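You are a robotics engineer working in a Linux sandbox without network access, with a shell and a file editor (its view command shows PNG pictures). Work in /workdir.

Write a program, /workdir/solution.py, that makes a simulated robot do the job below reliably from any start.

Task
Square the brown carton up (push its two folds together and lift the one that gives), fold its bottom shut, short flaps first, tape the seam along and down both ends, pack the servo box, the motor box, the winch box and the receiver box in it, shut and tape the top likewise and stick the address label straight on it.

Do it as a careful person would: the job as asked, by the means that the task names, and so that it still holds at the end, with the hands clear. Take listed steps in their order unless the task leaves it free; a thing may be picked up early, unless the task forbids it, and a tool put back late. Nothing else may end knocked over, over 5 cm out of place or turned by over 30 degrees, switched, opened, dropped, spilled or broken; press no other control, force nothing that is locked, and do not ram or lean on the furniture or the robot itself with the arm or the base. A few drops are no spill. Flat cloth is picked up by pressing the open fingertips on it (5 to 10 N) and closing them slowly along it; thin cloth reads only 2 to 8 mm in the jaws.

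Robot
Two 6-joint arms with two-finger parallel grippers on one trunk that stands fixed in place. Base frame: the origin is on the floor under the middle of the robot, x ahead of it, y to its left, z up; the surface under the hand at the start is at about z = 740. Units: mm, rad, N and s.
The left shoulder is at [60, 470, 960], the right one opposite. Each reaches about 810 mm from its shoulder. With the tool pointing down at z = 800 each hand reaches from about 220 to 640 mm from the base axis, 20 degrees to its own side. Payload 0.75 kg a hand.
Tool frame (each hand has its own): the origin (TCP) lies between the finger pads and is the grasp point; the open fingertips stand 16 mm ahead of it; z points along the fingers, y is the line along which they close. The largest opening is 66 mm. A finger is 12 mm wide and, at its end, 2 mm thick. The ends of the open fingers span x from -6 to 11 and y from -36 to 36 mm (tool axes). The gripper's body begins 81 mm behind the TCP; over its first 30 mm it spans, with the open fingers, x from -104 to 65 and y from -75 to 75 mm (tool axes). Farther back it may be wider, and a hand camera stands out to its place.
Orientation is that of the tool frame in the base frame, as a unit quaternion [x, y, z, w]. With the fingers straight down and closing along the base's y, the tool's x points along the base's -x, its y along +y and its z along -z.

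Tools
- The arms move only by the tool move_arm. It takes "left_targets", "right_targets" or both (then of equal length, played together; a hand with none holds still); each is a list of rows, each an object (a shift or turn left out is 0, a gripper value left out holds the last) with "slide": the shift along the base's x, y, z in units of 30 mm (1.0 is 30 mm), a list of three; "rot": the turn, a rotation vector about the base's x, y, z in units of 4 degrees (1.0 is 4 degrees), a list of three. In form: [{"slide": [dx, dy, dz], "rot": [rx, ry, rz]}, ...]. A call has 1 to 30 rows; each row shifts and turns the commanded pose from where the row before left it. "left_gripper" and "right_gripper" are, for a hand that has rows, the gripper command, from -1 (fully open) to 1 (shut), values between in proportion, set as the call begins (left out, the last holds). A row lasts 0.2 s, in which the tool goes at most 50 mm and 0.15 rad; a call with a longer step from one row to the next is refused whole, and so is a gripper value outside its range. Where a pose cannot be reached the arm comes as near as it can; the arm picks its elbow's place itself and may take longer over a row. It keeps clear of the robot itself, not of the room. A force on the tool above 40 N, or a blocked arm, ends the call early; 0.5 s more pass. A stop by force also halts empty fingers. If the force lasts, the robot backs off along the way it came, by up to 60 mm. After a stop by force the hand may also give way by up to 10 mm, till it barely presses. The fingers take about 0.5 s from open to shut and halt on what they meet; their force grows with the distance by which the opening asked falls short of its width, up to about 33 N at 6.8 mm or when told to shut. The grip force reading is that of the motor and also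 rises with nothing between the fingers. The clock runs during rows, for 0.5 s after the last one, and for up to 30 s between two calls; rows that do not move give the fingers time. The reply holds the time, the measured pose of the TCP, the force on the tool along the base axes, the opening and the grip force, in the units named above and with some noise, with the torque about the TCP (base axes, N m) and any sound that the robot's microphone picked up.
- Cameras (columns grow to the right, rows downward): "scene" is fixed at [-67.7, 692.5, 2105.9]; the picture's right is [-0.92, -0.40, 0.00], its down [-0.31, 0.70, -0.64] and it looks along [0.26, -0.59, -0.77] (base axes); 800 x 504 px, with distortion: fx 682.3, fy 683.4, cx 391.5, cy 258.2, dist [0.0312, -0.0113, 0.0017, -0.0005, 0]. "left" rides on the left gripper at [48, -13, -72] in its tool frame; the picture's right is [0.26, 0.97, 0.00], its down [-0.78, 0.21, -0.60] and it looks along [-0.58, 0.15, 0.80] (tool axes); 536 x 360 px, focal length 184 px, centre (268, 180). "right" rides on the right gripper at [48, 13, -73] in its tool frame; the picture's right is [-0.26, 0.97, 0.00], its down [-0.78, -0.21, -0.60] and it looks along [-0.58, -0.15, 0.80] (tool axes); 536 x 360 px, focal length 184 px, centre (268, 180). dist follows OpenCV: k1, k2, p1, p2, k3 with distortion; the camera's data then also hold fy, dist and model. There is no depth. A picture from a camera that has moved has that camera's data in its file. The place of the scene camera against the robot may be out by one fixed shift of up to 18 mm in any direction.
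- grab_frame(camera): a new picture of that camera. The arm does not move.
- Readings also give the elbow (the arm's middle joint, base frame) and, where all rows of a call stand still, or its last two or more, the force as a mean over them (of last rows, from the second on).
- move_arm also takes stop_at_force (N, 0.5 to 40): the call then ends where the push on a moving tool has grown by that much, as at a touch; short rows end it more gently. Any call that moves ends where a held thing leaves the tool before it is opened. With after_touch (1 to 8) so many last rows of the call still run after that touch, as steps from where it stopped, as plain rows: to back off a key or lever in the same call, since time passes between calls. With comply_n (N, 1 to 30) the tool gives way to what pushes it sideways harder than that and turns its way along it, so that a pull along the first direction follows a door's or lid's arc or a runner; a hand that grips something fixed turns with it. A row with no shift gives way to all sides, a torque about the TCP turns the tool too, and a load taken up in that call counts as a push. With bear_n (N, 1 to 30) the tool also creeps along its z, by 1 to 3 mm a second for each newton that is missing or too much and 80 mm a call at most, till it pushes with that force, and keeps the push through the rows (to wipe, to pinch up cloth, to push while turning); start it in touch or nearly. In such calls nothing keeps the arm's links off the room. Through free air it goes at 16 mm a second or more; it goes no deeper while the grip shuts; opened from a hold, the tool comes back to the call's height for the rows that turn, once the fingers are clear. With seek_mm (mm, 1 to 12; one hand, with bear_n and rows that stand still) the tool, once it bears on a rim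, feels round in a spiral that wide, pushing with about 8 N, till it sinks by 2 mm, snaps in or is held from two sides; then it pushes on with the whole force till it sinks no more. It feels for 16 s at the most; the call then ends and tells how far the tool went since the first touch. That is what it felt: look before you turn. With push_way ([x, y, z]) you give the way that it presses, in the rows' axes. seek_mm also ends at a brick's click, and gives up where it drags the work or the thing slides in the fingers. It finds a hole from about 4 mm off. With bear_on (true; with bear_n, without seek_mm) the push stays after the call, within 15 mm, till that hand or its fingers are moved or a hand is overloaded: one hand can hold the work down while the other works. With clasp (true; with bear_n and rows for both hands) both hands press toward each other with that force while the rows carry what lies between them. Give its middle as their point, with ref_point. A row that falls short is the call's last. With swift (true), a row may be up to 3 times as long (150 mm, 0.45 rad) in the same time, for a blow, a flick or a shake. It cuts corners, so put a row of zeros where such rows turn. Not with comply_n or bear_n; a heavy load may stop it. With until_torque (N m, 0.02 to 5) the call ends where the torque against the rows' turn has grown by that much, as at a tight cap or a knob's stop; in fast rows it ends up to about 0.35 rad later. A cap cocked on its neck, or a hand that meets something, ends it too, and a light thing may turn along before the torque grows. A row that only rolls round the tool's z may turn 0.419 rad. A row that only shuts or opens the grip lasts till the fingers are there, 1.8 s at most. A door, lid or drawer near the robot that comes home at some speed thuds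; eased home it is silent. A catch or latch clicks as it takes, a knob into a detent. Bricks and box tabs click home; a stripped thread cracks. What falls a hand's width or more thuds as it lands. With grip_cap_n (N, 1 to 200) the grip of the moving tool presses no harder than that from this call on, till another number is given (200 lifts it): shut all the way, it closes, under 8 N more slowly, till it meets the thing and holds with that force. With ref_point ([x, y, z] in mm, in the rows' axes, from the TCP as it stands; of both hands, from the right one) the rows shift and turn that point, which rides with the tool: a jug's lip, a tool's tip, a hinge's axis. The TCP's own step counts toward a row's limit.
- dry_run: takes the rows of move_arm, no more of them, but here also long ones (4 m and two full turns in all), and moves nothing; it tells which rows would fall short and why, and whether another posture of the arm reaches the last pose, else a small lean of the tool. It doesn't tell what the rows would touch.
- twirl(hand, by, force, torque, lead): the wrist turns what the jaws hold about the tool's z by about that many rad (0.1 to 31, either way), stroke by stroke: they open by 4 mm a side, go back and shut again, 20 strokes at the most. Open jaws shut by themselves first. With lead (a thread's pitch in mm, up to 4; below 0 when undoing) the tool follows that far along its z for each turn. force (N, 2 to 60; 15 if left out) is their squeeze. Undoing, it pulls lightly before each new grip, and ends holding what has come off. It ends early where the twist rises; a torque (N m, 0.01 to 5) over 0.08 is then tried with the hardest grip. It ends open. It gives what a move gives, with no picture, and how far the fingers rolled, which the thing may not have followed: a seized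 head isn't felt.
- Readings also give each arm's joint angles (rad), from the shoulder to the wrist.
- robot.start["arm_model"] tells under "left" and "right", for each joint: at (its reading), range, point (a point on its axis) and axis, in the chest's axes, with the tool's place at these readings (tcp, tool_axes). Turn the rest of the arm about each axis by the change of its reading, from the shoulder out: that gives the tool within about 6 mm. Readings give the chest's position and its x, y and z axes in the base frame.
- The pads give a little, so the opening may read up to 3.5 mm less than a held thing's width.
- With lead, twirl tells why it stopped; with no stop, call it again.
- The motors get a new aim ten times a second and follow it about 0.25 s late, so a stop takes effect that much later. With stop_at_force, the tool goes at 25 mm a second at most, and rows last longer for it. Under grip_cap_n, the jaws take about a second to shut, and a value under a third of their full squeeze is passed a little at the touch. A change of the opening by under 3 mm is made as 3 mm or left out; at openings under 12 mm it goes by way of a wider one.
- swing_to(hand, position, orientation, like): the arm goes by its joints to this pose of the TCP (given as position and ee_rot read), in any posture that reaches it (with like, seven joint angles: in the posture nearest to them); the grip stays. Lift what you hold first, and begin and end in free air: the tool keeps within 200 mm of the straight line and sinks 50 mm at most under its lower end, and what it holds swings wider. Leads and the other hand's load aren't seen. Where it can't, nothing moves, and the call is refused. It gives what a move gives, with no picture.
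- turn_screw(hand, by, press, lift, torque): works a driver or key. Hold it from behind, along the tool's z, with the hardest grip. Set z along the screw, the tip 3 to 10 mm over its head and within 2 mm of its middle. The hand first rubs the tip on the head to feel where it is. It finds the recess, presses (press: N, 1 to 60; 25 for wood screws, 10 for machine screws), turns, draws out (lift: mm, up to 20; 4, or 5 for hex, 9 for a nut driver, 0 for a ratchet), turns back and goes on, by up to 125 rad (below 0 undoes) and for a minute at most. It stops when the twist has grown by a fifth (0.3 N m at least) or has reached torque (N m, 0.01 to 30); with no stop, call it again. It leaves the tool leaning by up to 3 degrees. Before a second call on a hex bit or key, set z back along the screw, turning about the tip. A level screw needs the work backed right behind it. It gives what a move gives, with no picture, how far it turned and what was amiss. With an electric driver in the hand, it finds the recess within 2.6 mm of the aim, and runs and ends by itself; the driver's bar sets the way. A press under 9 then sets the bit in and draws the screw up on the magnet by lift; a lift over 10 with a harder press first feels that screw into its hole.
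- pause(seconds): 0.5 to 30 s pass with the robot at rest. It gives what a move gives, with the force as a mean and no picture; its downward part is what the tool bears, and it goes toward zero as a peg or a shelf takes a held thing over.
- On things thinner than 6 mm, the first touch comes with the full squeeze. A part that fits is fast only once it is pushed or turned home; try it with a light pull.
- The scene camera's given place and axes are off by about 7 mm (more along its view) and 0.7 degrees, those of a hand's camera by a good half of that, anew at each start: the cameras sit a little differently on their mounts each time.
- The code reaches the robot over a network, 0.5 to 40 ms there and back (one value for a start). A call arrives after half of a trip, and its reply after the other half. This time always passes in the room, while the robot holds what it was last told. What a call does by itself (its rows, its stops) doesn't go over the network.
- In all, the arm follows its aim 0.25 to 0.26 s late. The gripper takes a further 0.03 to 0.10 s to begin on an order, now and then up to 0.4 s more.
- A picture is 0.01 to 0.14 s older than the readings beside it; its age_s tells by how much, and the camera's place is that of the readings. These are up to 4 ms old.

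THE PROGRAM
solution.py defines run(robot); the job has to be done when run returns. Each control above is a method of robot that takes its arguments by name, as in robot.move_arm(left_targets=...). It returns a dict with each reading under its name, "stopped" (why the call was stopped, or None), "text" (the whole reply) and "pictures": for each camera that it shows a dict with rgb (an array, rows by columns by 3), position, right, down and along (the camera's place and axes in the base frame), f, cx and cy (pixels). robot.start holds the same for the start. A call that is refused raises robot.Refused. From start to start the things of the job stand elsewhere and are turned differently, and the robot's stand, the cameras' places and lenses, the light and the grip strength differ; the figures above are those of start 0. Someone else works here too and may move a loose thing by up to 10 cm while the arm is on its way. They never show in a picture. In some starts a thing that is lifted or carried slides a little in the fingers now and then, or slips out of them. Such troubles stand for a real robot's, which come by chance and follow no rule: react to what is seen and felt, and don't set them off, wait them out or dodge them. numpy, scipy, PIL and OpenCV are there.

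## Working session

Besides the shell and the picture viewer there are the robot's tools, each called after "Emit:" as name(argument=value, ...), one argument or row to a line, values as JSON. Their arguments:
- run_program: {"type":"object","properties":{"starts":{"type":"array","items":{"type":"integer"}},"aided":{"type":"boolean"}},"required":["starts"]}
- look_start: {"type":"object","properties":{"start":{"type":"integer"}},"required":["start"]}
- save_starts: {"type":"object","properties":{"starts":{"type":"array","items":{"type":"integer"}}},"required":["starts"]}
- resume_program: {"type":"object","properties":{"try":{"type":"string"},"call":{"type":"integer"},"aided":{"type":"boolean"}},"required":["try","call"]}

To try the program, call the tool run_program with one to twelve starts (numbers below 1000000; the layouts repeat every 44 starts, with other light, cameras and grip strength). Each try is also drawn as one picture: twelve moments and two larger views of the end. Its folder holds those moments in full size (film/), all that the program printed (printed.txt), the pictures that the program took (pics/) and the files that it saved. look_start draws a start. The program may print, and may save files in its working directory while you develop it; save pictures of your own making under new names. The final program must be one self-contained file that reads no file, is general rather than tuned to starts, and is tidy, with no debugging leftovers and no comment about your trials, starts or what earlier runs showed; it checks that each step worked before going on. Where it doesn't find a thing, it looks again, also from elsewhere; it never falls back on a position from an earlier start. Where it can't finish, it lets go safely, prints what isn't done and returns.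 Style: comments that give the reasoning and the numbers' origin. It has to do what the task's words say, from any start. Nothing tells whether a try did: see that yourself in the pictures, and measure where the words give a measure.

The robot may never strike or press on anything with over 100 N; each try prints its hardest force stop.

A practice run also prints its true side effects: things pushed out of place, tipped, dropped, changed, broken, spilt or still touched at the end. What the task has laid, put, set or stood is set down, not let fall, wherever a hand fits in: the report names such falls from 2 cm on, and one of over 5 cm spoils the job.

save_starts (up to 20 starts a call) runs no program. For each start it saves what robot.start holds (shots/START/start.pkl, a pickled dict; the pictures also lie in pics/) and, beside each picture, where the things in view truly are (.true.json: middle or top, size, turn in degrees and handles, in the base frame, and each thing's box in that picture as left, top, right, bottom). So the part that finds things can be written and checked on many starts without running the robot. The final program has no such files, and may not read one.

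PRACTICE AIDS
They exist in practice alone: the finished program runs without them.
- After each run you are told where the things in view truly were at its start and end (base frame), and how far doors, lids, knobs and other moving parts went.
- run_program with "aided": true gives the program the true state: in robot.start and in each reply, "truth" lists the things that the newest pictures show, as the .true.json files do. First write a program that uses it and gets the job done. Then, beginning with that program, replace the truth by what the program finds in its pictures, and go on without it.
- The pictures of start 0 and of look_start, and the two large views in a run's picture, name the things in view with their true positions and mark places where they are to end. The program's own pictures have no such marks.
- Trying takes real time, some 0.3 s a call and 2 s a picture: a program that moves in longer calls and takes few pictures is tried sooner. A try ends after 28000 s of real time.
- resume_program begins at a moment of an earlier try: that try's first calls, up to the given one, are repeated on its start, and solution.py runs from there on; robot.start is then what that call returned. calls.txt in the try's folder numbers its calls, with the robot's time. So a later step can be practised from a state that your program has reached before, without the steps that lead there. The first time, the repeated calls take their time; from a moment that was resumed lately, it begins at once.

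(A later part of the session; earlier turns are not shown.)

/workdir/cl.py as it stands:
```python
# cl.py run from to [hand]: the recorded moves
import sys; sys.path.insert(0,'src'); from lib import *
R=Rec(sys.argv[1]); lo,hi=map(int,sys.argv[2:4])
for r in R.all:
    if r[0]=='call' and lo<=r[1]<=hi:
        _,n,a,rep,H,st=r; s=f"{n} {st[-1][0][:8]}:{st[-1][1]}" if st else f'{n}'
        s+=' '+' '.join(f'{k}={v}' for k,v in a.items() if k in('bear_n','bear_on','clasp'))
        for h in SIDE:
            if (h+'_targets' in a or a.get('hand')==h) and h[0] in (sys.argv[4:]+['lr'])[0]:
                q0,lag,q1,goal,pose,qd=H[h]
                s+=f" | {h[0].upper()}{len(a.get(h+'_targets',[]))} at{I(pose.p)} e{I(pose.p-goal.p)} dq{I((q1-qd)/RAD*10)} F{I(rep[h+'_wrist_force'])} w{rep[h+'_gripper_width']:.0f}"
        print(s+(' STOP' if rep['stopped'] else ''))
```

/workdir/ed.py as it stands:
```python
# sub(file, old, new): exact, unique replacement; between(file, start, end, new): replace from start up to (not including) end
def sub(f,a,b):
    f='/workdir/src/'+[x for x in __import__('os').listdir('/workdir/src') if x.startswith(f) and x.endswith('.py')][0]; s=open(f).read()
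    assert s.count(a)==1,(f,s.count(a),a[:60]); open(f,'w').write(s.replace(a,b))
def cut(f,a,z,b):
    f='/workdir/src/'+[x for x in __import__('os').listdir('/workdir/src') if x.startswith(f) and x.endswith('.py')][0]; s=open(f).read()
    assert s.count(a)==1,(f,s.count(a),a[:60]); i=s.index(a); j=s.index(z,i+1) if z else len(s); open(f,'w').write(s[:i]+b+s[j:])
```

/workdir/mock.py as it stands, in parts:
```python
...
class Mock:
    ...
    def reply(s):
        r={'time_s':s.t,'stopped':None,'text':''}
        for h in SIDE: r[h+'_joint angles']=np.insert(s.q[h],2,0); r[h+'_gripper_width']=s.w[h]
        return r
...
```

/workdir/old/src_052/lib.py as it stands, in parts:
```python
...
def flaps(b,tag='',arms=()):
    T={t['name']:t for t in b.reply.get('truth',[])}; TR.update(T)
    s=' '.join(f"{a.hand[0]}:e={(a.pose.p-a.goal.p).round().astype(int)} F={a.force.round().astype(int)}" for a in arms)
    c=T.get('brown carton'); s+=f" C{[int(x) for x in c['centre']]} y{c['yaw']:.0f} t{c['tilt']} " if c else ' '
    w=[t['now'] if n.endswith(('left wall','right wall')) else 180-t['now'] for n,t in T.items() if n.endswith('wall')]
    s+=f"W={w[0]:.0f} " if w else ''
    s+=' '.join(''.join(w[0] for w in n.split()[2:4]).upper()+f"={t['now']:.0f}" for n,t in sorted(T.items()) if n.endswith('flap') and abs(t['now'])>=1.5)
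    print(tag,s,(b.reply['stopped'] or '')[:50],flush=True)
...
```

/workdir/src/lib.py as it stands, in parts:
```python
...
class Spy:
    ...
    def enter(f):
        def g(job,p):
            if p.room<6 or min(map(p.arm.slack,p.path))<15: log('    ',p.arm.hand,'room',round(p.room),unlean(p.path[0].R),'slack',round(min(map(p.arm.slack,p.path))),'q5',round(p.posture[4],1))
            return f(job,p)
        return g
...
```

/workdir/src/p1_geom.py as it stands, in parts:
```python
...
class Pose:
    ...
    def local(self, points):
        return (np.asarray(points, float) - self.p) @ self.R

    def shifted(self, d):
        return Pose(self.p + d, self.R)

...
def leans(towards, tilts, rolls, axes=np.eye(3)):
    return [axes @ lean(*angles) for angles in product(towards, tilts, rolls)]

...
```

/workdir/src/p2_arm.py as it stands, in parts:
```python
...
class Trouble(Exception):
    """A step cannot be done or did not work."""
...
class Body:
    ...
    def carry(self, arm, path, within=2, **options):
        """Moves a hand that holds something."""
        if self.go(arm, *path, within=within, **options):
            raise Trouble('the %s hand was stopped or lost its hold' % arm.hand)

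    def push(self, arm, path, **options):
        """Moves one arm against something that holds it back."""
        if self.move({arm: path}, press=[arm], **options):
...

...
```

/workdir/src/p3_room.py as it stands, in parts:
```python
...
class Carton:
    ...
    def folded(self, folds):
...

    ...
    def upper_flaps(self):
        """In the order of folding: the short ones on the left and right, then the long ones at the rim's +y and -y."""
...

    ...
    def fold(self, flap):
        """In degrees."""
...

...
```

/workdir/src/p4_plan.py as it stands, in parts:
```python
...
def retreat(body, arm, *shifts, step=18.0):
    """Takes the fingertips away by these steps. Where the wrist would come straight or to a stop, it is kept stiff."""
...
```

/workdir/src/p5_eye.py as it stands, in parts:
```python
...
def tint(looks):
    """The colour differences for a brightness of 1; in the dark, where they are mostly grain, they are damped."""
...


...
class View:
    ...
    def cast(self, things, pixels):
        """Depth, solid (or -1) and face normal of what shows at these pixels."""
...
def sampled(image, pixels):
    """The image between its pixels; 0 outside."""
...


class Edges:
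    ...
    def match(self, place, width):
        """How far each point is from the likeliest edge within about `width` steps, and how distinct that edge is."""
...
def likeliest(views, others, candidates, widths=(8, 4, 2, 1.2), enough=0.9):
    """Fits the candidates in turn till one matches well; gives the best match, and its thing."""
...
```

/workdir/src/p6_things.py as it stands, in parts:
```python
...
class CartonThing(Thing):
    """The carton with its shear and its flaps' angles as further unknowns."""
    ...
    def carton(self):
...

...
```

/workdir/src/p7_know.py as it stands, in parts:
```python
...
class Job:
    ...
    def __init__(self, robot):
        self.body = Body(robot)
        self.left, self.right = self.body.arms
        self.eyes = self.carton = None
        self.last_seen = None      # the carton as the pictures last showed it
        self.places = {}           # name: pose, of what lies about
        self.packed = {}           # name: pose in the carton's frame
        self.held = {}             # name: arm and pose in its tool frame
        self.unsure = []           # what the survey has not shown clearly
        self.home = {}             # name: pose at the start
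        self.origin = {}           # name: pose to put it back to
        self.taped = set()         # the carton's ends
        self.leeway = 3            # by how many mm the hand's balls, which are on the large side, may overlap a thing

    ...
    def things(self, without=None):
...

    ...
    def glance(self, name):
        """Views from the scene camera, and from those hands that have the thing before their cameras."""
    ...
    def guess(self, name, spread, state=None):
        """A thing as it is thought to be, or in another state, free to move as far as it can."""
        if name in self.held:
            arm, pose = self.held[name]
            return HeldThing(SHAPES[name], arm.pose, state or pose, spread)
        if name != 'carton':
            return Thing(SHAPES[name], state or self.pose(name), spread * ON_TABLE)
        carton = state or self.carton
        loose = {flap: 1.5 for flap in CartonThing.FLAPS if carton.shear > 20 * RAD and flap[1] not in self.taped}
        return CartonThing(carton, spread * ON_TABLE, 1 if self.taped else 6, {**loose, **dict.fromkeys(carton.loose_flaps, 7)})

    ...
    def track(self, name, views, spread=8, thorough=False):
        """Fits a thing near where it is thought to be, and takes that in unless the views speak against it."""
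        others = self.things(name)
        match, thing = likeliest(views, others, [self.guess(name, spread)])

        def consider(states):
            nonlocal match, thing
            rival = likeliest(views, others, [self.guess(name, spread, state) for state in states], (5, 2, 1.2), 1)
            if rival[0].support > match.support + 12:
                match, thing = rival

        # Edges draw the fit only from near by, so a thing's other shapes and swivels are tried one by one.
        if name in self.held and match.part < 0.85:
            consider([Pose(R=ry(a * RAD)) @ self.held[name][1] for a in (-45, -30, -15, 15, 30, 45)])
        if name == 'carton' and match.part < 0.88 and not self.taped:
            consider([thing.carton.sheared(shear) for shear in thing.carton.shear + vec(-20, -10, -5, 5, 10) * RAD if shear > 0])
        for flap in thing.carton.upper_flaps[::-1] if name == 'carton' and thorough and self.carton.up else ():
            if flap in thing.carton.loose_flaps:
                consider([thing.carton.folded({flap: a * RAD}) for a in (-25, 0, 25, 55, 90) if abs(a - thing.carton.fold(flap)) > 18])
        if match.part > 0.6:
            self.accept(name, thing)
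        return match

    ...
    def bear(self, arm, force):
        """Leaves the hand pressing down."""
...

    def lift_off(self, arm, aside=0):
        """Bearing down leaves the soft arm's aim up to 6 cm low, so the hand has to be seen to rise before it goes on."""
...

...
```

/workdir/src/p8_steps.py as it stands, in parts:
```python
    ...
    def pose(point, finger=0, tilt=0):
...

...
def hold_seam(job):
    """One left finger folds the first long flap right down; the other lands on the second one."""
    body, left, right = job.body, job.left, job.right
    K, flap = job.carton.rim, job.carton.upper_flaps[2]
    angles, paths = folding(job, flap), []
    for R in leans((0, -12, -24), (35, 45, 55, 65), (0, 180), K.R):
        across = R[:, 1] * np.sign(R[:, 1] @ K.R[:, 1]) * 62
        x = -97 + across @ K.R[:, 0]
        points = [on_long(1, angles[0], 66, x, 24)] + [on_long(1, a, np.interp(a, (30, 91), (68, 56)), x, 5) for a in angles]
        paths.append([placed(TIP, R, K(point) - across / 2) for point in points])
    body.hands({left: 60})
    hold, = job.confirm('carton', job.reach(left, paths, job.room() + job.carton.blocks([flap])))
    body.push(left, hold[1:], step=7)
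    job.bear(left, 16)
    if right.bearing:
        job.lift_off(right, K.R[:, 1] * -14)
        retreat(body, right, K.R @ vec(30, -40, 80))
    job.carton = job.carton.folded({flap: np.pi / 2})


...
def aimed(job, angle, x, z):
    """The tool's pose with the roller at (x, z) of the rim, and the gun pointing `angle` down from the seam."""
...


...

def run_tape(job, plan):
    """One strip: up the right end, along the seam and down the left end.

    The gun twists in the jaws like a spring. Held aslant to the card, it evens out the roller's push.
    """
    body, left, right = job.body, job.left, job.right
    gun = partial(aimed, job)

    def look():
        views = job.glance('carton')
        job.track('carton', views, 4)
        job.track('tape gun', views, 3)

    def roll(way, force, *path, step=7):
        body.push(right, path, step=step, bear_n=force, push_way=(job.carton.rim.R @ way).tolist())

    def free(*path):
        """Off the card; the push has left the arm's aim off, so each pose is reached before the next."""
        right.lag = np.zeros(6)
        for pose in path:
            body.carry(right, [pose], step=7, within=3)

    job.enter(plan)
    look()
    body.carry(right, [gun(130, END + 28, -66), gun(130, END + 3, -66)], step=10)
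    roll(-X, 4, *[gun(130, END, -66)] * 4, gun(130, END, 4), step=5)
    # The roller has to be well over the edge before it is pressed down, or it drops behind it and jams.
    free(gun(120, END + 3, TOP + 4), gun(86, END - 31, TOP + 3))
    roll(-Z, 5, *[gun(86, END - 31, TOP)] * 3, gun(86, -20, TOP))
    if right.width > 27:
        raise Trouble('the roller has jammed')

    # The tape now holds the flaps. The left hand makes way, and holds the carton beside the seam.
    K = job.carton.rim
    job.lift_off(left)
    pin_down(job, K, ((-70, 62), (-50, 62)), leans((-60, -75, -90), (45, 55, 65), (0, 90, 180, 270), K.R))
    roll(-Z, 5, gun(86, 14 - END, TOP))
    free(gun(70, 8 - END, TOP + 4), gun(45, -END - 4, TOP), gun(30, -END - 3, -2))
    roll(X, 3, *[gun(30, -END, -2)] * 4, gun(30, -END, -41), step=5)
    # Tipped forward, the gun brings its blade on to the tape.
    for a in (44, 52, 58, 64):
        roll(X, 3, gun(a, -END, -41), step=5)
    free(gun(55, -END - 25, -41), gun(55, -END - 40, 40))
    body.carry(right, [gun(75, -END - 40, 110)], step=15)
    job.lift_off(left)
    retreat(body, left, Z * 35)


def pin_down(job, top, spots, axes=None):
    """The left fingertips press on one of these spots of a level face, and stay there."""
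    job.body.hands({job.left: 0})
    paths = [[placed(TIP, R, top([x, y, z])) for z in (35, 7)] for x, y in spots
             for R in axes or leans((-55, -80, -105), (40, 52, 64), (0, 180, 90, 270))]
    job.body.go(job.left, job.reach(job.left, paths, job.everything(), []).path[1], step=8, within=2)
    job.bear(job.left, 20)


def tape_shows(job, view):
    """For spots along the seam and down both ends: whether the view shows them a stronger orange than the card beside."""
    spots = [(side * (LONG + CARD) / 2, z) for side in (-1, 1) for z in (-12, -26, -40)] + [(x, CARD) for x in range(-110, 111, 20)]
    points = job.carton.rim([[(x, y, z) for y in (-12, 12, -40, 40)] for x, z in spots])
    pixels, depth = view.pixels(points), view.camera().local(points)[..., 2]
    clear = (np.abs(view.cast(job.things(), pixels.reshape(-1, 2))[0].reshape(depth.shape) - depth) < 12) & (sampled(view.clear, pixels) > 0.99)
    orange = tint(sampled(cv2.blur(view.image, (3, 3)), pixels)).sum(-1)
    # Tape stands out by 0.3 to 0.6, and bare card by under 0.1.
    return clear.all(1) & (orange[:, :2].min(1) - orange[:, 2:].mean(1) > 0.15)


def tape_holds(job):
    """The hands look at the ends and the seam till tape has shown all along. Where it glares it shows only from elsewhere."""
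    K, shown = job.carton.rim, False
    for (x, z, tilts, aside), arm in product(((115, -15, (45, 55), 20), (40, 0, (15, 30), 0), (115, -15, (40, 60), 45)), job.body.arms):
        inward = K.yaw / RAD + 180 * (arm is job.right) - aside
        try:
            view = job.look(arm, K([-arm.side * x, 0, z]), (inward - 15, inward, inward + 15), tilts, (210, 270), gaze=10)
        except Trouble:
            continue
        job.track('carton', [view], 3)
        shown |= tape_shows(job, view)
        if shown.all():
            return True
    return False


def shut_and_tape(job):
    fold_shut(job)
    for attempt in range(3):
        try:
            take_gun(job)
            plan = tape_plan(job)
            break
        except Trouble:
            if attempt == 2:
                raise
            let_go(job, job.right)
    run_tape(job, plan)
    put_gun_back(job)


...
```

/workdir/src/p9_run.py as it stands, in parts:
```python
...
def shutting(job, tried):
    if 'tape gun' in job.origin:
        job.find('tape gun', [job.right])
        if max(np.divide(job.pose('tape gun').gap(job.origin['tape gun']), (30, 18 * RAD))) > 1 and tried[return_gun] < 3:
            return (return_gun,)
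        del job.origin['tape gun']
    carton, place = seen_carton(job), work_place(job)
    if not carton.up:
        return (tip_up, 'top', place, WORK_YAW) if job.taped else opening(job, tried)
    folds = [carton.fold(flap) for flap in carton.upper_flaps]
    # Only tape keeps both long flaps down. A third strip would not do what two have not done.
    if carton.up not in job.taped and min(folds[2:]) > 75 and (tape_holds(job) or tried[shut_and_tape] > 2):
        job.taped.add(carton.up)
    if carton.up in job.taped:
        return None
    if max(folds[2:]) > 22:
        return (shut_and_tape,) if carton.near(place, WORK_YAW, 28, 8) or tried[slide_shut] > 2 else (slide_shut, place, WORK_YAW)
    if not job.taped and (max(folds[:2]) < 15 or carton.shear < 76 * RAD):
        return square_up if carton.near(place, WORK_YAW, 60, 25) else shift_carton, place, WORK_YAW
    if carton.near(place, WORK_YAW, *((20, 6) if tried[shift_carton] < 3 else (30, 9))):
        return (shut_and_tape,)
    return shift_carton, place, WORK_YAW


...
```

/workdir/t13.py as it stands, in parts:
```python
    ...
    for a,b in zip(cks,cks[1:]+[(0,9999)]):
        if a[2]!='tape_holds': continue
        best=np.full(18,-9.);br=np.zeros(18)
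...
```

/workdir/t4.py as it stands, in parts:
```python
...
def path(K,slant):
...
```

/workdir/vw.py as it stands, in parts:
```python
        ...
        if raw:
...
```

```bash
cd /workdir && cp -r src old/src_099 && python - <<'E'
from ed import *
cut('p8','def run_tape(job, plan):','def pin_down(job','''def run_tape(job, plan):
    """One strip: up the right end, along the seam and down the left end.

    A stop is the gun's angle and the roller's x and z. The gun twists in the jaws like a spring, so
    held aslant to the card it evens out the roller's push. The tape takes from about 4 N on.
    """
    body, left, right = job.body, job.left, job.right
    aside = 0

    def roll(way, force, *stops, step=7):
        """Gives what was heard. The push takes the soft arm off the seam by some 10 mm, which is made up for."""
        nonlocal aside
        K = job.carton.rim
        body.push(right, [aimed(job, *stop).shifted(-aside * K.R[:, 1]) for stop in stops], step=step,
                  bear_n=force, push_way=(K.R @ way).tolist())
        aside = np.clip(aside + K.local(job.pose('tape gun')(ROLLER))[1], -16, 16)
        return body.reply.get('heard', '')

    def free(way, *stops):
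        """Off the card. The push has left the arm's aim some 18 mm inside it, which is taken back first."""
        nonlocal aside
        right.lag, aside = np.zeros(6), 0
        body.carry(right, [right.pose.shifted(job.carton.rim.R @ way * -18)], within=None, step=7)
        for stop in stops:
            body.carry(right, [aimed(job, *stop)], step=7, within=3)

    job.enter(plan)
    views = job.glance('carton')
    job.track('carton', views, 4)
    job.track('tape gun', views, 3)
    body.carry(right, [aimed(job, 130, END + 28, -66), aimed(job, 130, END + 3, -66)], step=10)
    job.unchecked = True
    # The push builds up slowly, so the roller first stands for two seconds.
    roll(-X, 5, *[(130, END, -66)] * 10)
    roll(-X, 5, (130, END, 4), step=4)
    # The roller has to be well over the edge before it is pressed down, or it drops behind it and jams.
    free(-X, (120, END + 3, TOP + 4), (86, END - 31, TOP + 3))
    roll(-Z, 5.5, *[(86, END - 31, TOP)] * 7)
    for x in (65, 20, -20):
        roll(-Z, 5.5, (86, x, TOP))
    if right.width > 27:
        raise Trouble('the roller has jammed')

    # The tape now holds the flaps. The left hand makes way, and holds the carton beside the seam.
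    K = job.carton.rim
    job.lift_off(left)
    pin_down(job, K, ((-70, 62), (-50, 62)), leans((-60, -75, -90), (45, 55, 65), (0, 180), K.R))
    for x in (-70, 14 - END):
        roll(-Z, 5.5, (86, x, TOP))
    free(-Z, (70, 8 - END, TOP + 4), (45, -END - 4, TOP), (30, -END - 3, -2))
    roll(X, 5.5, *[(30, -END, -2)] * 10)
    # The twist takes the roller 25 mm lower than it is asked to go.
    roll(X, 5.5, (30, -END, -34), step=3)
    # Tipped forward, the gun brings its blade on to the tape.
    for angle in (40, 48, 54, 60, 66):
        if 'snap' in roll(X, 4, (angle, -END, -34), step=5):
            break
    free(X, (55, -END - 30, -38), (55, -END - 40, 40))
    body.carry(right, [aimed(job, 75, -END - 40, 110)], step=15)
    job.lift_off(left)
    retreat(body, left, Z * 35)


''')
sub('p8','''    """The left fingertips press on one of these spots of a level face, and stay there."""''','''    """The left fingertips press on one of these spots of a level face, and stay there.

    They lie side by side; one under the other, the lower one's thin end would dig into the card.
    """''')
sub('p8','leans((-55, -80, -105), (40, 52, 64), (0, 180, 90, 270))','leans((-55, -80, -105), (40, 52, 64), (0, 180))')
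sub('p8','    job.bear(left, 16)\n    if right.bearing','    job.bear(left, 19)\n    if right.bearing')
cut('p8','def tape_shows(job, view):','def shut_and_tape(job)','''def tape_shows(job, view):
    """For three spots down each end and twelve along the seam: whether the view shows tape on them."""
    spots = [(side * (LONG + CARD) / 2, z) for side in (-1, 1) for z in (-12, -26, -40)] + [(x, CARD) for x in range(-110, 111, 20)]
    points = job.carton.rim([[(x, y, z) for y in (-12, 12, -40, 40)] for x, z in spots])
    pixels, depth = view.pixels(points), view.camera().local(points)[..., 2]
    clear = (np.abs(view.cast(job.things(), pixels.reshape(-1, 2))[0].reshape(depth.shape) - depth) < 12) & (sampled(view.clear, pixels) > 0.99)
    looks = sampled(cv2.blur(view.image, (3, 3)), pixels)
    orange, light = tint(looks).sum(-1), looks[..., 0]
    # Tape is more orange than the card beside it by 0.2 to 0.7, bare card by under 0.06. Only tape glares.
    return clear.all(1) & ((orange[:, :2].min(1) - orange[:, 2:].mean(1) > 0.12) | (light[:, :2].min(1) > 1.15 * light[:, 2:].max(1)))


def check_tape(job):
    """The hands look at the ends and the seam till tape has shown all along."""
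    K, shown, before = job.carton.rim, np.zeros(18, bool), job.carton
    job.carton = before.folded(dict.fromkeys(before.upper_flaps, np.pi / 2))
    job.taped.add(before.up)
    for (x, z, tilts, aside), arm in product(((115, -15, (45, 55), 20), (40, 0, (15, 30), 0), (115, -15, (40, 60), 45)), job.body.arms):
        inward = K.yaw / RAD + 180 * (arm is job.right) - aside
        try:
            view = job.look(arm, K([-arm.side * x, 0, z]), (inward - 15, inward, inward + 15), tilts, (210, 270), gaze=10)
        except Trouble:
            continue
        job.track('carton', [view], 3)
        shown |= tape_shows(job, view)
        if shown.all():
            break
    job.unchecked = False
    # A gap in the strip is two spots long at the least; a single one may have been hidden.
    if shown[:6].all() and shown[6:].sum() > 10:
        job.sealed.add(before.up)
    elif shown[6:].sum() < 6:
        job.taped.remove(before.up)
        job.carton = before


''')
sub('p7',"        self.taped = set()         # the carton's ends\n","""        self.taped = set()         # the carton's ends whose flaps are held down by tape
        self.sealed = set()        # those on which the strip has been seen to be whole
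        self.unchecked = False     # whether tape has been run since it was last looked at
""")
sub('p7',"""        loose = {flap: 1.5 for flap in CartonThing.FLAPS if carton.shear > 20 * RAD and flap[1] not in self.taped}
        return CartonThing(carton, spread * ON_TABLE, 1 if self.taped else 6, {**loose, **dict.fromkeys(carton.loose_flaps, 7)})""",
"""        flaps = {flap: 7 if flap in carton.loose_flaps else 1.5
                 for flap in CartonThing.FLAPS if carton.shear > 20 * RAD and flap[1] not in self.taped}
        return CartonThing(carton, spread * ON_TABLE, 1 if self.taped else 6, flaps)""")
sub('p7',"            if flap in thing.carton.loose_flaps:","            if flap in thing.carton.loose_flaps and flap[1] not in self.taped:")
sub('p9',"""    folds = [carton.fold(flap) for flap in carton.upper_flaps]
    # Only tape keeps both long flaps down. A third strip would not do what two have not done.
    if carton.up not in job.taped and min(folds[2:]) > 75 and (tape_holds(job) or tried[shut_and_tape] > 2):
        job.taped.add(carton.up)
    if carton.up in job.taped:
        return None
""","""    if job.unchecked:
        return (check_tape,)
    if carton.up in job.sealed:
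        return None
    if carton.up in job.taped and tried[check_tape] > 3:      # a fifth strip would not do what four have not done
        return print('The tape on the carton\\'s %s could not be seen to be whole.' % carton.up)
    folds = [carton.fold(flap) for flap in carton.upper_flaps]
""")
sub('lib','tape_holds','check_tape')
E
python lg.py 097/0 95 200 -a | cut -c1-200; python lg.py 097/11 95 200 -a | cut -c1-200
```

```text
##### 097_start0
 96 slr 391/100%/1.3 l[347,-349,757] y-7 W10 | err[-1,0,1] y1 W1
96 open_carton
 106 slr 461/99%/1.3 l[347,-350,758] y-7 W11 | err[-1,0,1] y1 W1
 124 slr 377/93%/1.5 l[349,-338,822] y-7 W71 | err[-3,-6,-2] y-2 W0
 124 hunt receiver slr 52/92%/2.1 [407,-20,761] y-1 | err[-3,1,0] y0 0s
124 tip_up bottom [352,-294]
 130 slr 302/91%/1.5 l[349,-339,822] y-6 W70 | err[-1,0,-2] y1 W-0
 139 slr 339/96%/1.6 b[348,-299,876] y10 W73 | err[-3,1,-1] y0 W0
== 139 stage 2
 142 slr 341/96%/1.6 b[348,-299,876] y10 W73 bb-4 rb-4 | err[-3,1,-1] y0 W0
142 shift_carton [352,-274]
 149 slr 414/92%/1.4 b[348,-299,876] y10 W73 | err[-3,1,-1] y0 W0
 158 slr 336/94%/1.4 b[352,-272,876] y54 W72 rb25 | err[-1,1,-1] y0 W-1 rb=-0
158 square_up [352,-274]; 158 draw_square [352,-274]
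 173 slr 383/76%/1.5 b[350,-273,876] y55 W72 bb-6 rb30 | err[-3,1,-1] y1 W0 rb=-0
  !!176 draw_square: Trouble('a flap is not in the jaws') line [226, 154]
Once more, as a flap is not in the jaws.
 183 sr 193/95%/2.1 b[388,-325,876] y57 W72 lb-9 bb-7 rb-4 | err[1,-1,-6] y0 W1
183 shift_carton [352,-274]
 188 sr 238/98%/2.3 b[388,-323,876] y57 W72 lb-10 bb-6 rb-6 | err[0,3,-1] y0 W-0
 198 sr 294/89%/2.3 b[360,-282,876] y49 W63 fb-4 lb-9 bb-5 rb-6 | err[-1,2,-1] y0 W-1
198 square_up [352,-274]; 198 draw_square [352,-274]
##### 097_start11
 96 slr 225/89%/1.8 l[468,-198,825] y4 W78 | err[-1,2,-2] y0 W1
 106 slr 254/92%/2.0 b[423,-146,876] y10 W79 rb-4 | err[0,2,-1] y0 W0
== 106 stage 2
 109 slr 299/91%/2.0 b[421,-147,876] y10 W80 bb-5 rb-10 | err[-2,1,-1] y-1 W1 rb=-0
109 shift_carton [425,-140]
 114 slr 299/94%/1.7 b[422,-147,876] y10 W80 rb-5 | err[0,1,-1] y0 W1
 123 slr 346/97%/1.7 b[429,-144,876] y54 W78 bb-5 rb-6 | err[-1,-2,-1] y0 W-0
123 square_up [425,-140]; 123 draw_square [425,-140]
     right room 15 (168, 7, 125) slack 10 q5 2.0
 134 slr 396/94%/1.5 b[429,-141,876] y55 W78 | err[0,0,-1] y0 W-0
 144 slr 233/39%/2.9! b[425,-140,876] y52 W91 lb-15 bb-5 rb40 | err[18,-7,-21] y-5 W6 lb=-7 rb=27 T[-1. -0.2 -0. ]
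 144 hunt slr 245/34%/3.5! b[425,-140,876] y52 W91 lb-15 bb-5 rb40 | err[18,-7,-21] y-5 W6 lb=-7 rb=27 T[-1. -0.2 -0. ] 5s
 147 slrl 390/16%/2.8! b[425,-140,876] y52 W91 lb-15 bb-5 rb40 | err[18,-7,-21] y-5 W6 lb=-7 rb=27 T[-1. -0.2 0. ]
 147 hunt slrl 442/25%/1.9! b[425,-140,876] y52 W91 lb-15 bb-5 rb40 | err[18,-7,-21] y-5 W6 lb=-7 rb=27 T[-1. -0.2 0. ] 6s
 147 slrl 392/16%/2.7! b[425,-140,876] y52 W91 lb-15 bb-5 rb40 | err[18,-7,-21] y-5 W6 lb=-7 rb=27 T[-1. -0.2 0. ]
 149 slrll 519/34%/2.1! b[425,-140,876] y52 W91 lb-15 bb-5 rb40 | err[18,-7,-20] y-5 W6 lb=-7 rb=28 T[-1. -0.2 -0. ]
 149 hunt slrll 376/14%/3.4! b[425,-140,876] y52 W91 lb-15 bb-5 rb40 | err[18,-7,-20] y-5 W6 lb=-7 rb=28 T[-1. -0.2 -0. ] 17s
 151 slrlll 506/27%/2.1! b[425,-140,876] y52 W91 lb-15 bb-5 rb40 | err[19,-7,-20] y-5 W6 lb=-7 rb=28 T[-1. -0.2 0. ]
 151 hunt slrlll 629/17%/1.7! b[425,-140,876] y52 W91 lb-15 bb-5 rb40 | err[19,-7,-20] y-5 W6 lb=-7 rb=28 T[-1. -0.2 0. ] 20s
  !!151 square_up: Trouble('the carton is not to be seen') line [250]
Once more, as the carton is not to be seen.
 157 s 109/97%/4.0 b[407,-127,876] y61 W80 lb-7 bb-4 rb10 | err[1,-1,-1] y0 W-0
157 square_up [425,-140]; 157 draw_square [425,-140]
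 167 slr 366/88%/1.3 b[407,-126,876] y61 W80 lb-8 rb13 | err[0,-1,-1] y0 W-1
 177 slr 293/90%/1.5 b[424,-140,876] y52 W90 lb-16 rb38 | err[1,-1,-2] y0 W-1
177 crease_short
 182 slr 232/95%/1.5 b[422,-139,876] y52 W91 lb-15 rb38 | err[-1,0,-2] y0 W0
 190 slr 272/87%/1.5 b[422,-137,876] y53 W89 fb-6 lb51 rb18 | err[-1,1,-1] y0 W0 lb=38
190 fold_shorts
 197 slr 302/88%/1.6 b[422,-137,876] y53 W90 fb-4 lb45 bb-4 rb18 | err[-1,1,-1] y0 W0 lb=38
```

```bash
cd /workdir && python vw.py 097/0:158 097/11:144 && ls runs | tail -22 | tr '\n' ' '
```

```text
091_start5 091_start9 092_start1 093_start0 093_start17 093_start5 093_start9 094_start5 095_start0 095_start17 095_start2 095_start9 096_start0 096_start11 096_start17 096_start9 097_start0 097_start11 097_start14 097_start3 098_start14 099_start14 
```

View /workdir/v/a.png

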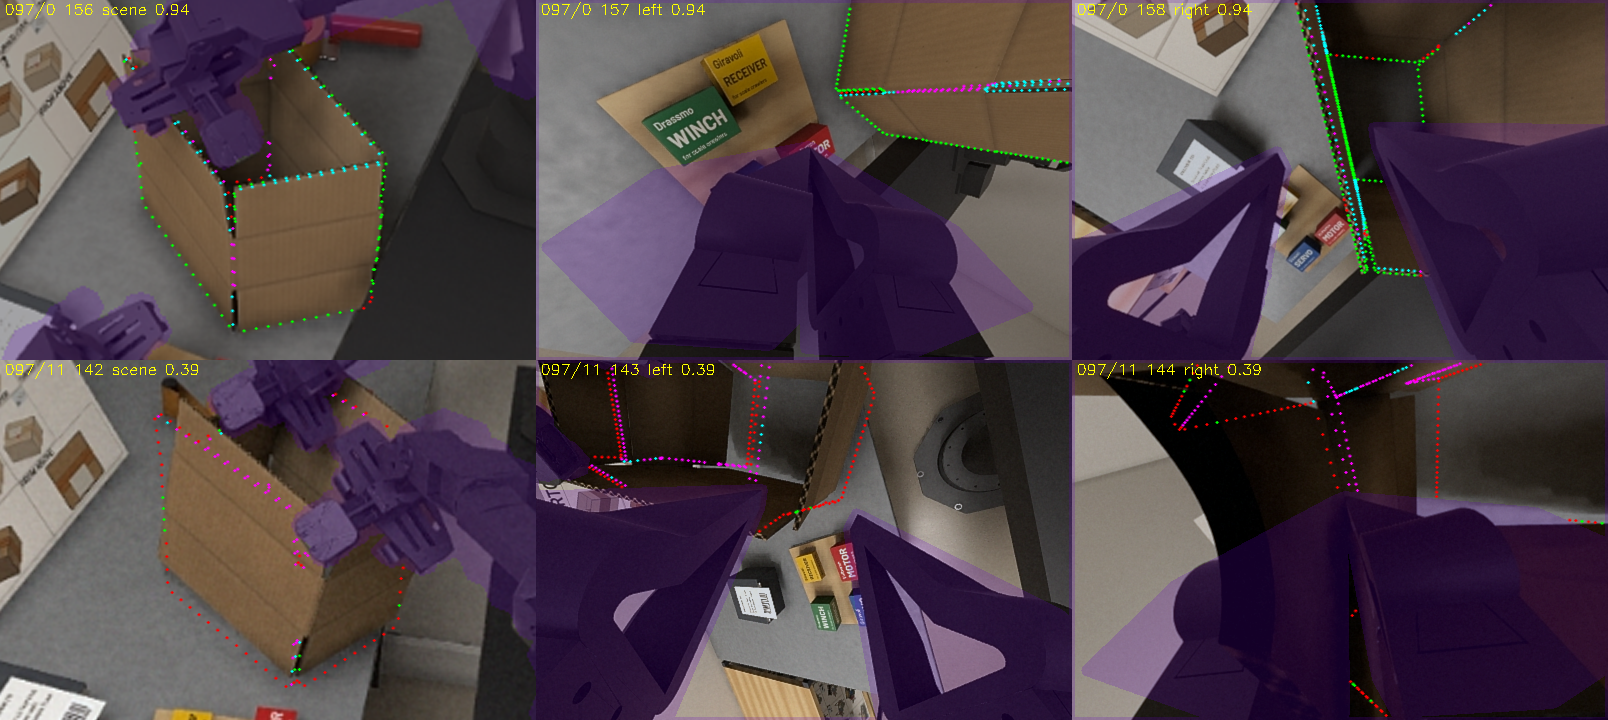

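```bash
cd /workdir && sed -n 260,340p src/p5_eye.py; python cl.py 097/11 130 143 | cut -c1-260
```

```text
            for edge in edges:
                view, camera = edge.view, edge.view.camera()
                place = edge.place(R, p, camera)
                miss, trust = edge.match(place, width)
                cameras = [c for u in view.unknowns for c in u.varied(view.camera)]
                own = [j for u in [*sought, *view.unknowns] for j in columns[id(u)]]
                varied = [edge.place(*pair, camera) for pair in moved] + [edge.place(R, p, c) for c in cameras]
                J = (np.reshape(varied, (len(own), len(place))) - place) / LITTLE
                # Neighbouring points err alike, and the shapes are true to about a millimetre.
                weight = trust * np.where(edge.plain, 0.3, 1) / (0.5 + width + (1.5 * edge.grain) ** 2) / 2
                normal[np.ix_(own, own)] += J * weight @ J.T
                pull[own] += J @ (weight * miss)
            for (u, k), step in zip(free, np.linalg.solve(normal, pull)):
                u.x[k] += step
    R, p = stacked(things)
    tally = np.zeros((len(things), 3))
    for edge in edges:
        found = edge.match(edge.place(R, p, edge.view.camera()), 1.5 + edge.grain[:, None])[1] > 0.25
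        # An edge of shade alone often fails to show, so its absence counts less.
        support = np.where(found, 1, np.where(edge.plain, -1, -1.5))
        np.add.at(tally, edge.owner[edge.solid], np.column_stack([~edge.plain, found & ~edge.plain, support]))
    variance = np.diag(np.linalg.inv(normal))
    return [Match(shown, found / max(shown, 1), np.sqrt(sum(variance[j] for j in columns[id(thing)] if free[j][1] < 6)), support)
            for thing in sought for shown, found, support in [tally[things.index(thing)]]]


def search(views, others, thing, shifts, turns):
    """Tries the thing at all these shifts and turns about the upright. Gives it where its colour shows best,
    for each turn, the best first."""
    parts = [(solid, pose) for solid, pose in zip(thing.solids, thing.poses()) if solid.paint != PAINT['dark']]
    paints = {solid.paint for solid, _ in parts}
    rng = np.random.default_rng(0)
    inside = np.vstack([pose(rng.dirichlet([0.15] * len(solid.corners), 100 // len(parts)) @ solid.corners) for solid, pose in parts])
    middle = inside.mean(0)
    # The colour has to end where the thing does.
    rim = inside[ConvexHull(inside[:, :2]).vertices]
    outside = np.vstack([rim, (rim + np.roll(rim, 1, 0)) / 2])
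    outside += 22 * (outside - middle) * (1, 1, 0) / np.linalg.norm((outside - middle)[:, :2], axis=1, keepdims=True)
    points = (np.vstack([inside, outside]) - middle).astype(np.float32)
    weights = np.r_[[1 / len(inside)] * len(inside), [-0.4 / len(outside)] * len(outside)]
    scores = np.zeros((len(turns), len(shifts)))
    for view in views:
        camera = view.camera()
        like = np.max([view.likeness(paint) for paint in paints], axis=0)
        pro, contra = view.clear.copy(), view.clear.copy()
        for other in others:
            for solid, pose in zip(other.solids, other.poses()):
                corners = pose(solid.corners)
                if camera.local(corners)[:, 2].min() > 20:
                    if any(np.abs(LOOKS[solid.paint, 1:] - LOOKS[paint, 1:]).sum() < 0.15 for paint in paints):
                        view.blank(pro, corners, camera)
                    if np.linalg.norm(corners - camera.p, axis=1).min() < np.linalg.norm(middle - camera.p) - 40:
                        view.blank(contra, corners, camera)
        evidence = cv2.blur((like * pro - 0.5 * (1 - like) * contra).astype(np.float32), (3, 3))
        places = camera.local(middle + shifts).astype(np.float32)[:, None]
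        for k, angle in enumerate(turns):
            local = places + points @ (rz(angle).T @ camera.R).astype(np.float32)
            scores[k] += sampled(evidence, view.f * local[..., :2] / np.maximum(local[..., 2:], 1) + view.centre.astype(np.float32)) @ weights
    return [thing.moved(placed(middle, rz(turns[k]), middle + shifts[scores[k].argmax()])) for k in np.argsort(-scores.max(1))]


def likeliest(views, others, candidates, widths=(8, 4, 2, 1.2), enough=0.9):
    """Fits the candidates in turn till one matches well; gives the best match, and its thing."""
    fits = []
    for thing in candidates:
        fits.append((fit(views, others + [thing], [thing], widths)[0], thing))
        if fits[-1][0].score > enough:
            break
    return max(fits, key=lambda found: found[0].support)


def patch(x, y, step):
    """Shifts along the table, up to x and y either way."""
    return np.array([(u, v, 0) for u in np.arange(-(x // step), x // step + 1) for v in np.arange(-(y // step), y // step + 1)]) * step
130 draw_squ:222  | L1 at[351,-4,1029] e[0,1,3] dq[-1,-4,3,1,-3,-1] F[-6,10,-4] w66
131 draw_squ:222  | L1 at[350,-5,1029] e[0,0,3] dq[0,-1,-3,0,3,1] F[-6,10,-4] w66
135 draw_squ:223  | R5 at[510,-234,988] e[0,1,-2] dq[0,4,-2,3,1,1] F[22,11,5] w50
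136 draw_squ:224  | L6 at[364,-39,971] e[0,1,1] dq[0,-3,3,0,-1,2] F[-7,12,0] w66
137 draw_squ:225  | L6 at[350,-22,963] e[3,-1,1] dq[-1,2,-3,-2,-2,8] F[12,-16,1] w2 | R6 at[506,-234,992] e[-3,1,2] dq[3,-2,0,0,7,-2] F[-9,0,-8] w3
138 draw_squ:228  | L6 at[338,-12,962] e[1,0,0] dq[-2,0,2,6,-6,-3] F[12,-16,0] w2 | R6 at[505,-236,988] e[-3,3,-1] dq[4,0,2,3,3,0] F[8,7,2] w3
139 draw_squ:229  | L19 at[329,-14,961] e[-8,-2,-1] dq[8,0,-1,0,10,-9] F[-1,1,0] w3 | R19 at[480,-224,987] e[13,-15,13] dq[-19,-11,1,-19,-5,2] F[10,-3,10] w3
140 leave_fl:158  | L3 at[331,-14,964] e[-6,-2,2] dq[7,-1,-2,-1,7,-4] F[0,2,-6] w50
141 leave_fl:160  | L5 at[308,21,1016] e[-2,1,-6] dq[2,1,8,-1,-4,-1] F[7,-12,0] w50
```

```bash
cd /workdir && cat > t14.py <<'E'
# gains of flap flips, right and wrong
import sys; sys.path.insert(0,'src'); from lib import *
for run in sys.argv[1:]:
    R=Rec(run); done=set()
    for r in R.seen:
        if r[0]!='track' or r[2]!='carton' or len(r[4])<2 or not r[4][1] or r[1] in done: continue
        done.add(r[1]); job,name,views=R.at(r[1])
        if not job.carton.up: continue
        job.sealed=job.taped; others=job.things(name); match,thing=likeliest(views,others,[job.guess(name,8)])
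        if match.part<.6: continue
        for flap in thing.carton.loose_flaps:
            t=TR.get(f'brown carton {flap[0]} {flap[1]} flap')
            if flap[1] in job.taped or not t or f'brown carton {flap[0]} {flap[1]} flap' not in FRESH: continue
            c=thing.carton; m,th=likeliest(views,others,[job.guess(name,8,c.folded({flap:a*RAD})) for a in (-25,0,25,55,90) if abs(a-c.fold(flap))>18],(5,2,1.2),1)
            gain=m.support-match.support; e0=abs(c.fold(flap)-t['now']); e1=abs(th.carton.fold(flap)-t['now'])
            if (gain>8 and abs(c.fold(flap)-th.carton.fold(flap))>10) or e0>15: print(run,r[1],''.join(v.name[0] for v in views),flap[0],'short' if flap in c.upper_flaps[:2] else 'long','prior',round(job.carton.fold(flap)),'fit',round(c.fold(flap)),'rival',round(th.carton.fold(flap)),'true',round(t['now']),'gain',round(gain),'GOOD' if e1<e0 else 'bad',flush=True)
E
(python t14.py 097/0 097/3 096/0 096/9 095/0 095/2 > /tmp/a.txt 2>&1 &  python t14.py 097/11 097/14 096/11 096/17 095/9 095/17 > /tmp/b.txt 2>&1; wait); cat /tmp/a.txt /tmp/b.txt
```

```text
097/0 158 slr right short prior -4 fit -4 rival 25 true 0 gain 13 bad
097/0 500 sr back long prior 84 fit 83 rival 55 true 90 gain 20 bad
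097/0 500 sr front long prior 87 fit 90 rival 58 true 90 gain 50 bad
097/0 528 slr back long prior 83 fit 89 rival 55 true 90 gain 36 bad
097/0 543 sr back long prior 58 fit 59 rival 88 true 90 gain 8 GOOD
097/0 560 sr back long prior 63 fit 67 rival 88 true 90 gain 18 GOOD
097/3 159 slr left short prior 52 fit 48 rival 30 true 38 gain 157 GOOD
097/3 700 slr front long prior 90 fit 92 rival 23 true 90 gain 25 bad
097/3 703 slrl front long prior 22 fit 14 rival 92 true 90 gain 120 GOOD
096/0 159 slr left short prior 52 fit 56 rival 21 true 23 gain 108 GOOD
096/0 195 slr left short prior 52 fit 54 rival 26 true 28 gain 74 GOOD
096/0 378 sl back long prior 89 fit 87 rival 51 true 53 gain 70 GOOD
096/0 378 sl front long prior 88 fit 86 rival 52 true 53 gain 81 GOOD
096/0 538 sl back long prior 87 fit 85 rival 51 true 53 gain 68 GOOD
096/0 538 sl front long prior 88 fit 87 rival 52 true 52 gain 67 GOOD
096/0 598 slr back long prior 90 fit 89 rival 62 true 90 gain 84 bad
096/0 603 slr front long prior 88 fit 88 rival 52 true 53 gain 234 GOOD
096/0 753 slr back long prior 89 fit 87 rival 51 true 53 gain 88 GOOD
096/0 753 slr front long prior 88 fit 87 rival 52 true 53 gain 81 GOOD
096/0 913 sl back long prior 89 fit 87 rival 51 true 53 gain 52 GOOD
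096/0 913 sl front long prior 89 fit 88 rival 52 true 52 gain 43 GOOD
096/0 973 slr back long prior 90 fit 88 rival 62 true 90 gain 11 bad
096/0 1072 sl back long prior 88 fit 87 rival 51 true 53 gain 88 GOOD
096/0 1072 sl front long prior 89 fit 87 rival 52 true 53 gain 62 GOOD
096/0 1132 slr back long prior 90 fit 89 rival 62 true 90 gain 14 bad
096/9 179 slr left short prior 52 fit 54 rival 24 true 26 gain 185 GOOD
096/9 215 slr left short prior 52 fit 52 rival 30 true 31 gain 132 GOOD
096/9 369 sl back long prior 89 fit 88 rival 52 true 52 gain 78 GOOD
096/9 369 sl front long prior 91 fit 90 rival 51 true 52 gain 154 GOOD
096/9 389 slr back long prior 65 fit 64 rival 89 true 67 gain 46 bad
096/9 510 sl back long prior 89 fit 87 rival 53 true 53 gain 22 GOOD
096/9 510 sl front long prior 90 fit 89 rival 51 true 52 gain 84 GOOD
096/9 674 sl back long prior 88 fit 87 rival 53 true 52 gain 72 GOOD
096/9 674 sl front long prior 90 fit 88 rival 51 true 52 gain 134 GOOD
096/9 816 sl back long prior 89 fit 87 rival 52 true 52 gain 138 GOOD
096/9 816 sl front long prior 92 fit 90 rival 51 true 52 gain 166 GOOD
096/9 960 sl back long prior 87 fit 86 rival 52 true 53 gain 142 GOOD
096/9 960 sl front long prior 90 fit 89 rival 51 true 52 gain 166 GOOD
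096/9 1110 sl back long prior 88 fit 87 rival 53 true 52 gain 52 GOOD
096/9 1110 sl front long prior 90 fit 89 rival 51 true 52 gain 173 GOOD
095/0 219 slr left short prior -2 fit -1 rival -22 true -22 gain 122 GOOD
095/0 300 slr right short prior 90 fit 87 rival 55 true 104 gain -20 bad
095/0 307 slr left short prior 92 fit 68 rival 30 true 53 gain -24 bad
095/0 347 slr left short prior 90 fit 89 rival 53 true 89 gain 11 bad
095/2 153 slr left short prior -2 fit 1 rival -17 true -13 gain 287 GOOD
095/2 170 slr left short prior 52 fit 51 rival 25 true 39 gain 74 bad
095/2 170 slr right short prior 25 fit 23 rival 3 true 17 gain 72 bad
095/2 222 slr left short prior 67 fit 66 rival 35 true 50 gain -24 GOOD
095/2 327 slr left short prior 55 fit 53 rival 29 true 55 gain 298 bad
095/2 327 slr right short prior 62 fit 64 rival 30 true 64 gain 364 bad
095/2 327 slr back long prior 1 fit 1 rival 22 true 1 gain 274 bad
095/2 327 slr front long prior -3 fit 1 rival 91 true 1 gain 40 bad
097/11 157 s left short prior -15 fit -20 rival -6 true -7 gain 101 GOOD
097/11 157 s right short prior 40 fit 41 rival -21 true 14 gain 42 bad
097/11 190 slr left short prior 52 fit 51 rival 29 true 38 gain 45 GOOD
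097/14 154 slr left short prior 52 fit 46 rival 31 true 39 gain 18 bad
096/11 388 slr back long prior 90 fit 88 rival 52 true 52 gain 70 GOOD
096/11 388 slr front long prior 90 fit 87 rival 51 true 52 gain 150 GOOD
096/11 527 slr back long prior 86 fit 81 rival 52 true 53 gain 100 GOOD
096/11 527 slr front long prior 92 fit 89 rival 51 true 52 gain 147 GOOD
096/17 464 sl back long prior 89 fit 90 rival 28 true 90 gain 10 bad
096/17 464 sl front long prior 90 fit 87 rival 59 true 90 gain 10 bad
095/9 168 slr left short prior 0 fit 1 rival -22 true -22 gain 66 GOOD
095/9 199 slr left short prior 52 fit 55 rival 28 true 31 gain 124 GOOD
095/9 239 slr left short prior 90 fit 95 rival 54 true 85 gain 48 bad
095/9 244 slr right short prior 95 fit 94 rival 56 true 59 gain 204 GOOD
095/9 345 slr left short prior 90 fit 87 rival 51 true 87 gain 46 bad
095/9 375 slr left short prior 90 fit 92 rival 50 true 92 gain 68 bad
095/9 413 slr left short prior 90 fit 88 rival 52 true 88 gain 49 bad
095/9 442 slr left short prior 90 fit 93 rival 50 true 93 gain 23 bad
095/9 447 slr right short prior 92 fit 91 rival 60 true 63 gain 254 GOOD
095/9 469 slr front long prior -1 fit -1 rival 24 true -1 gain 34 bad
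```

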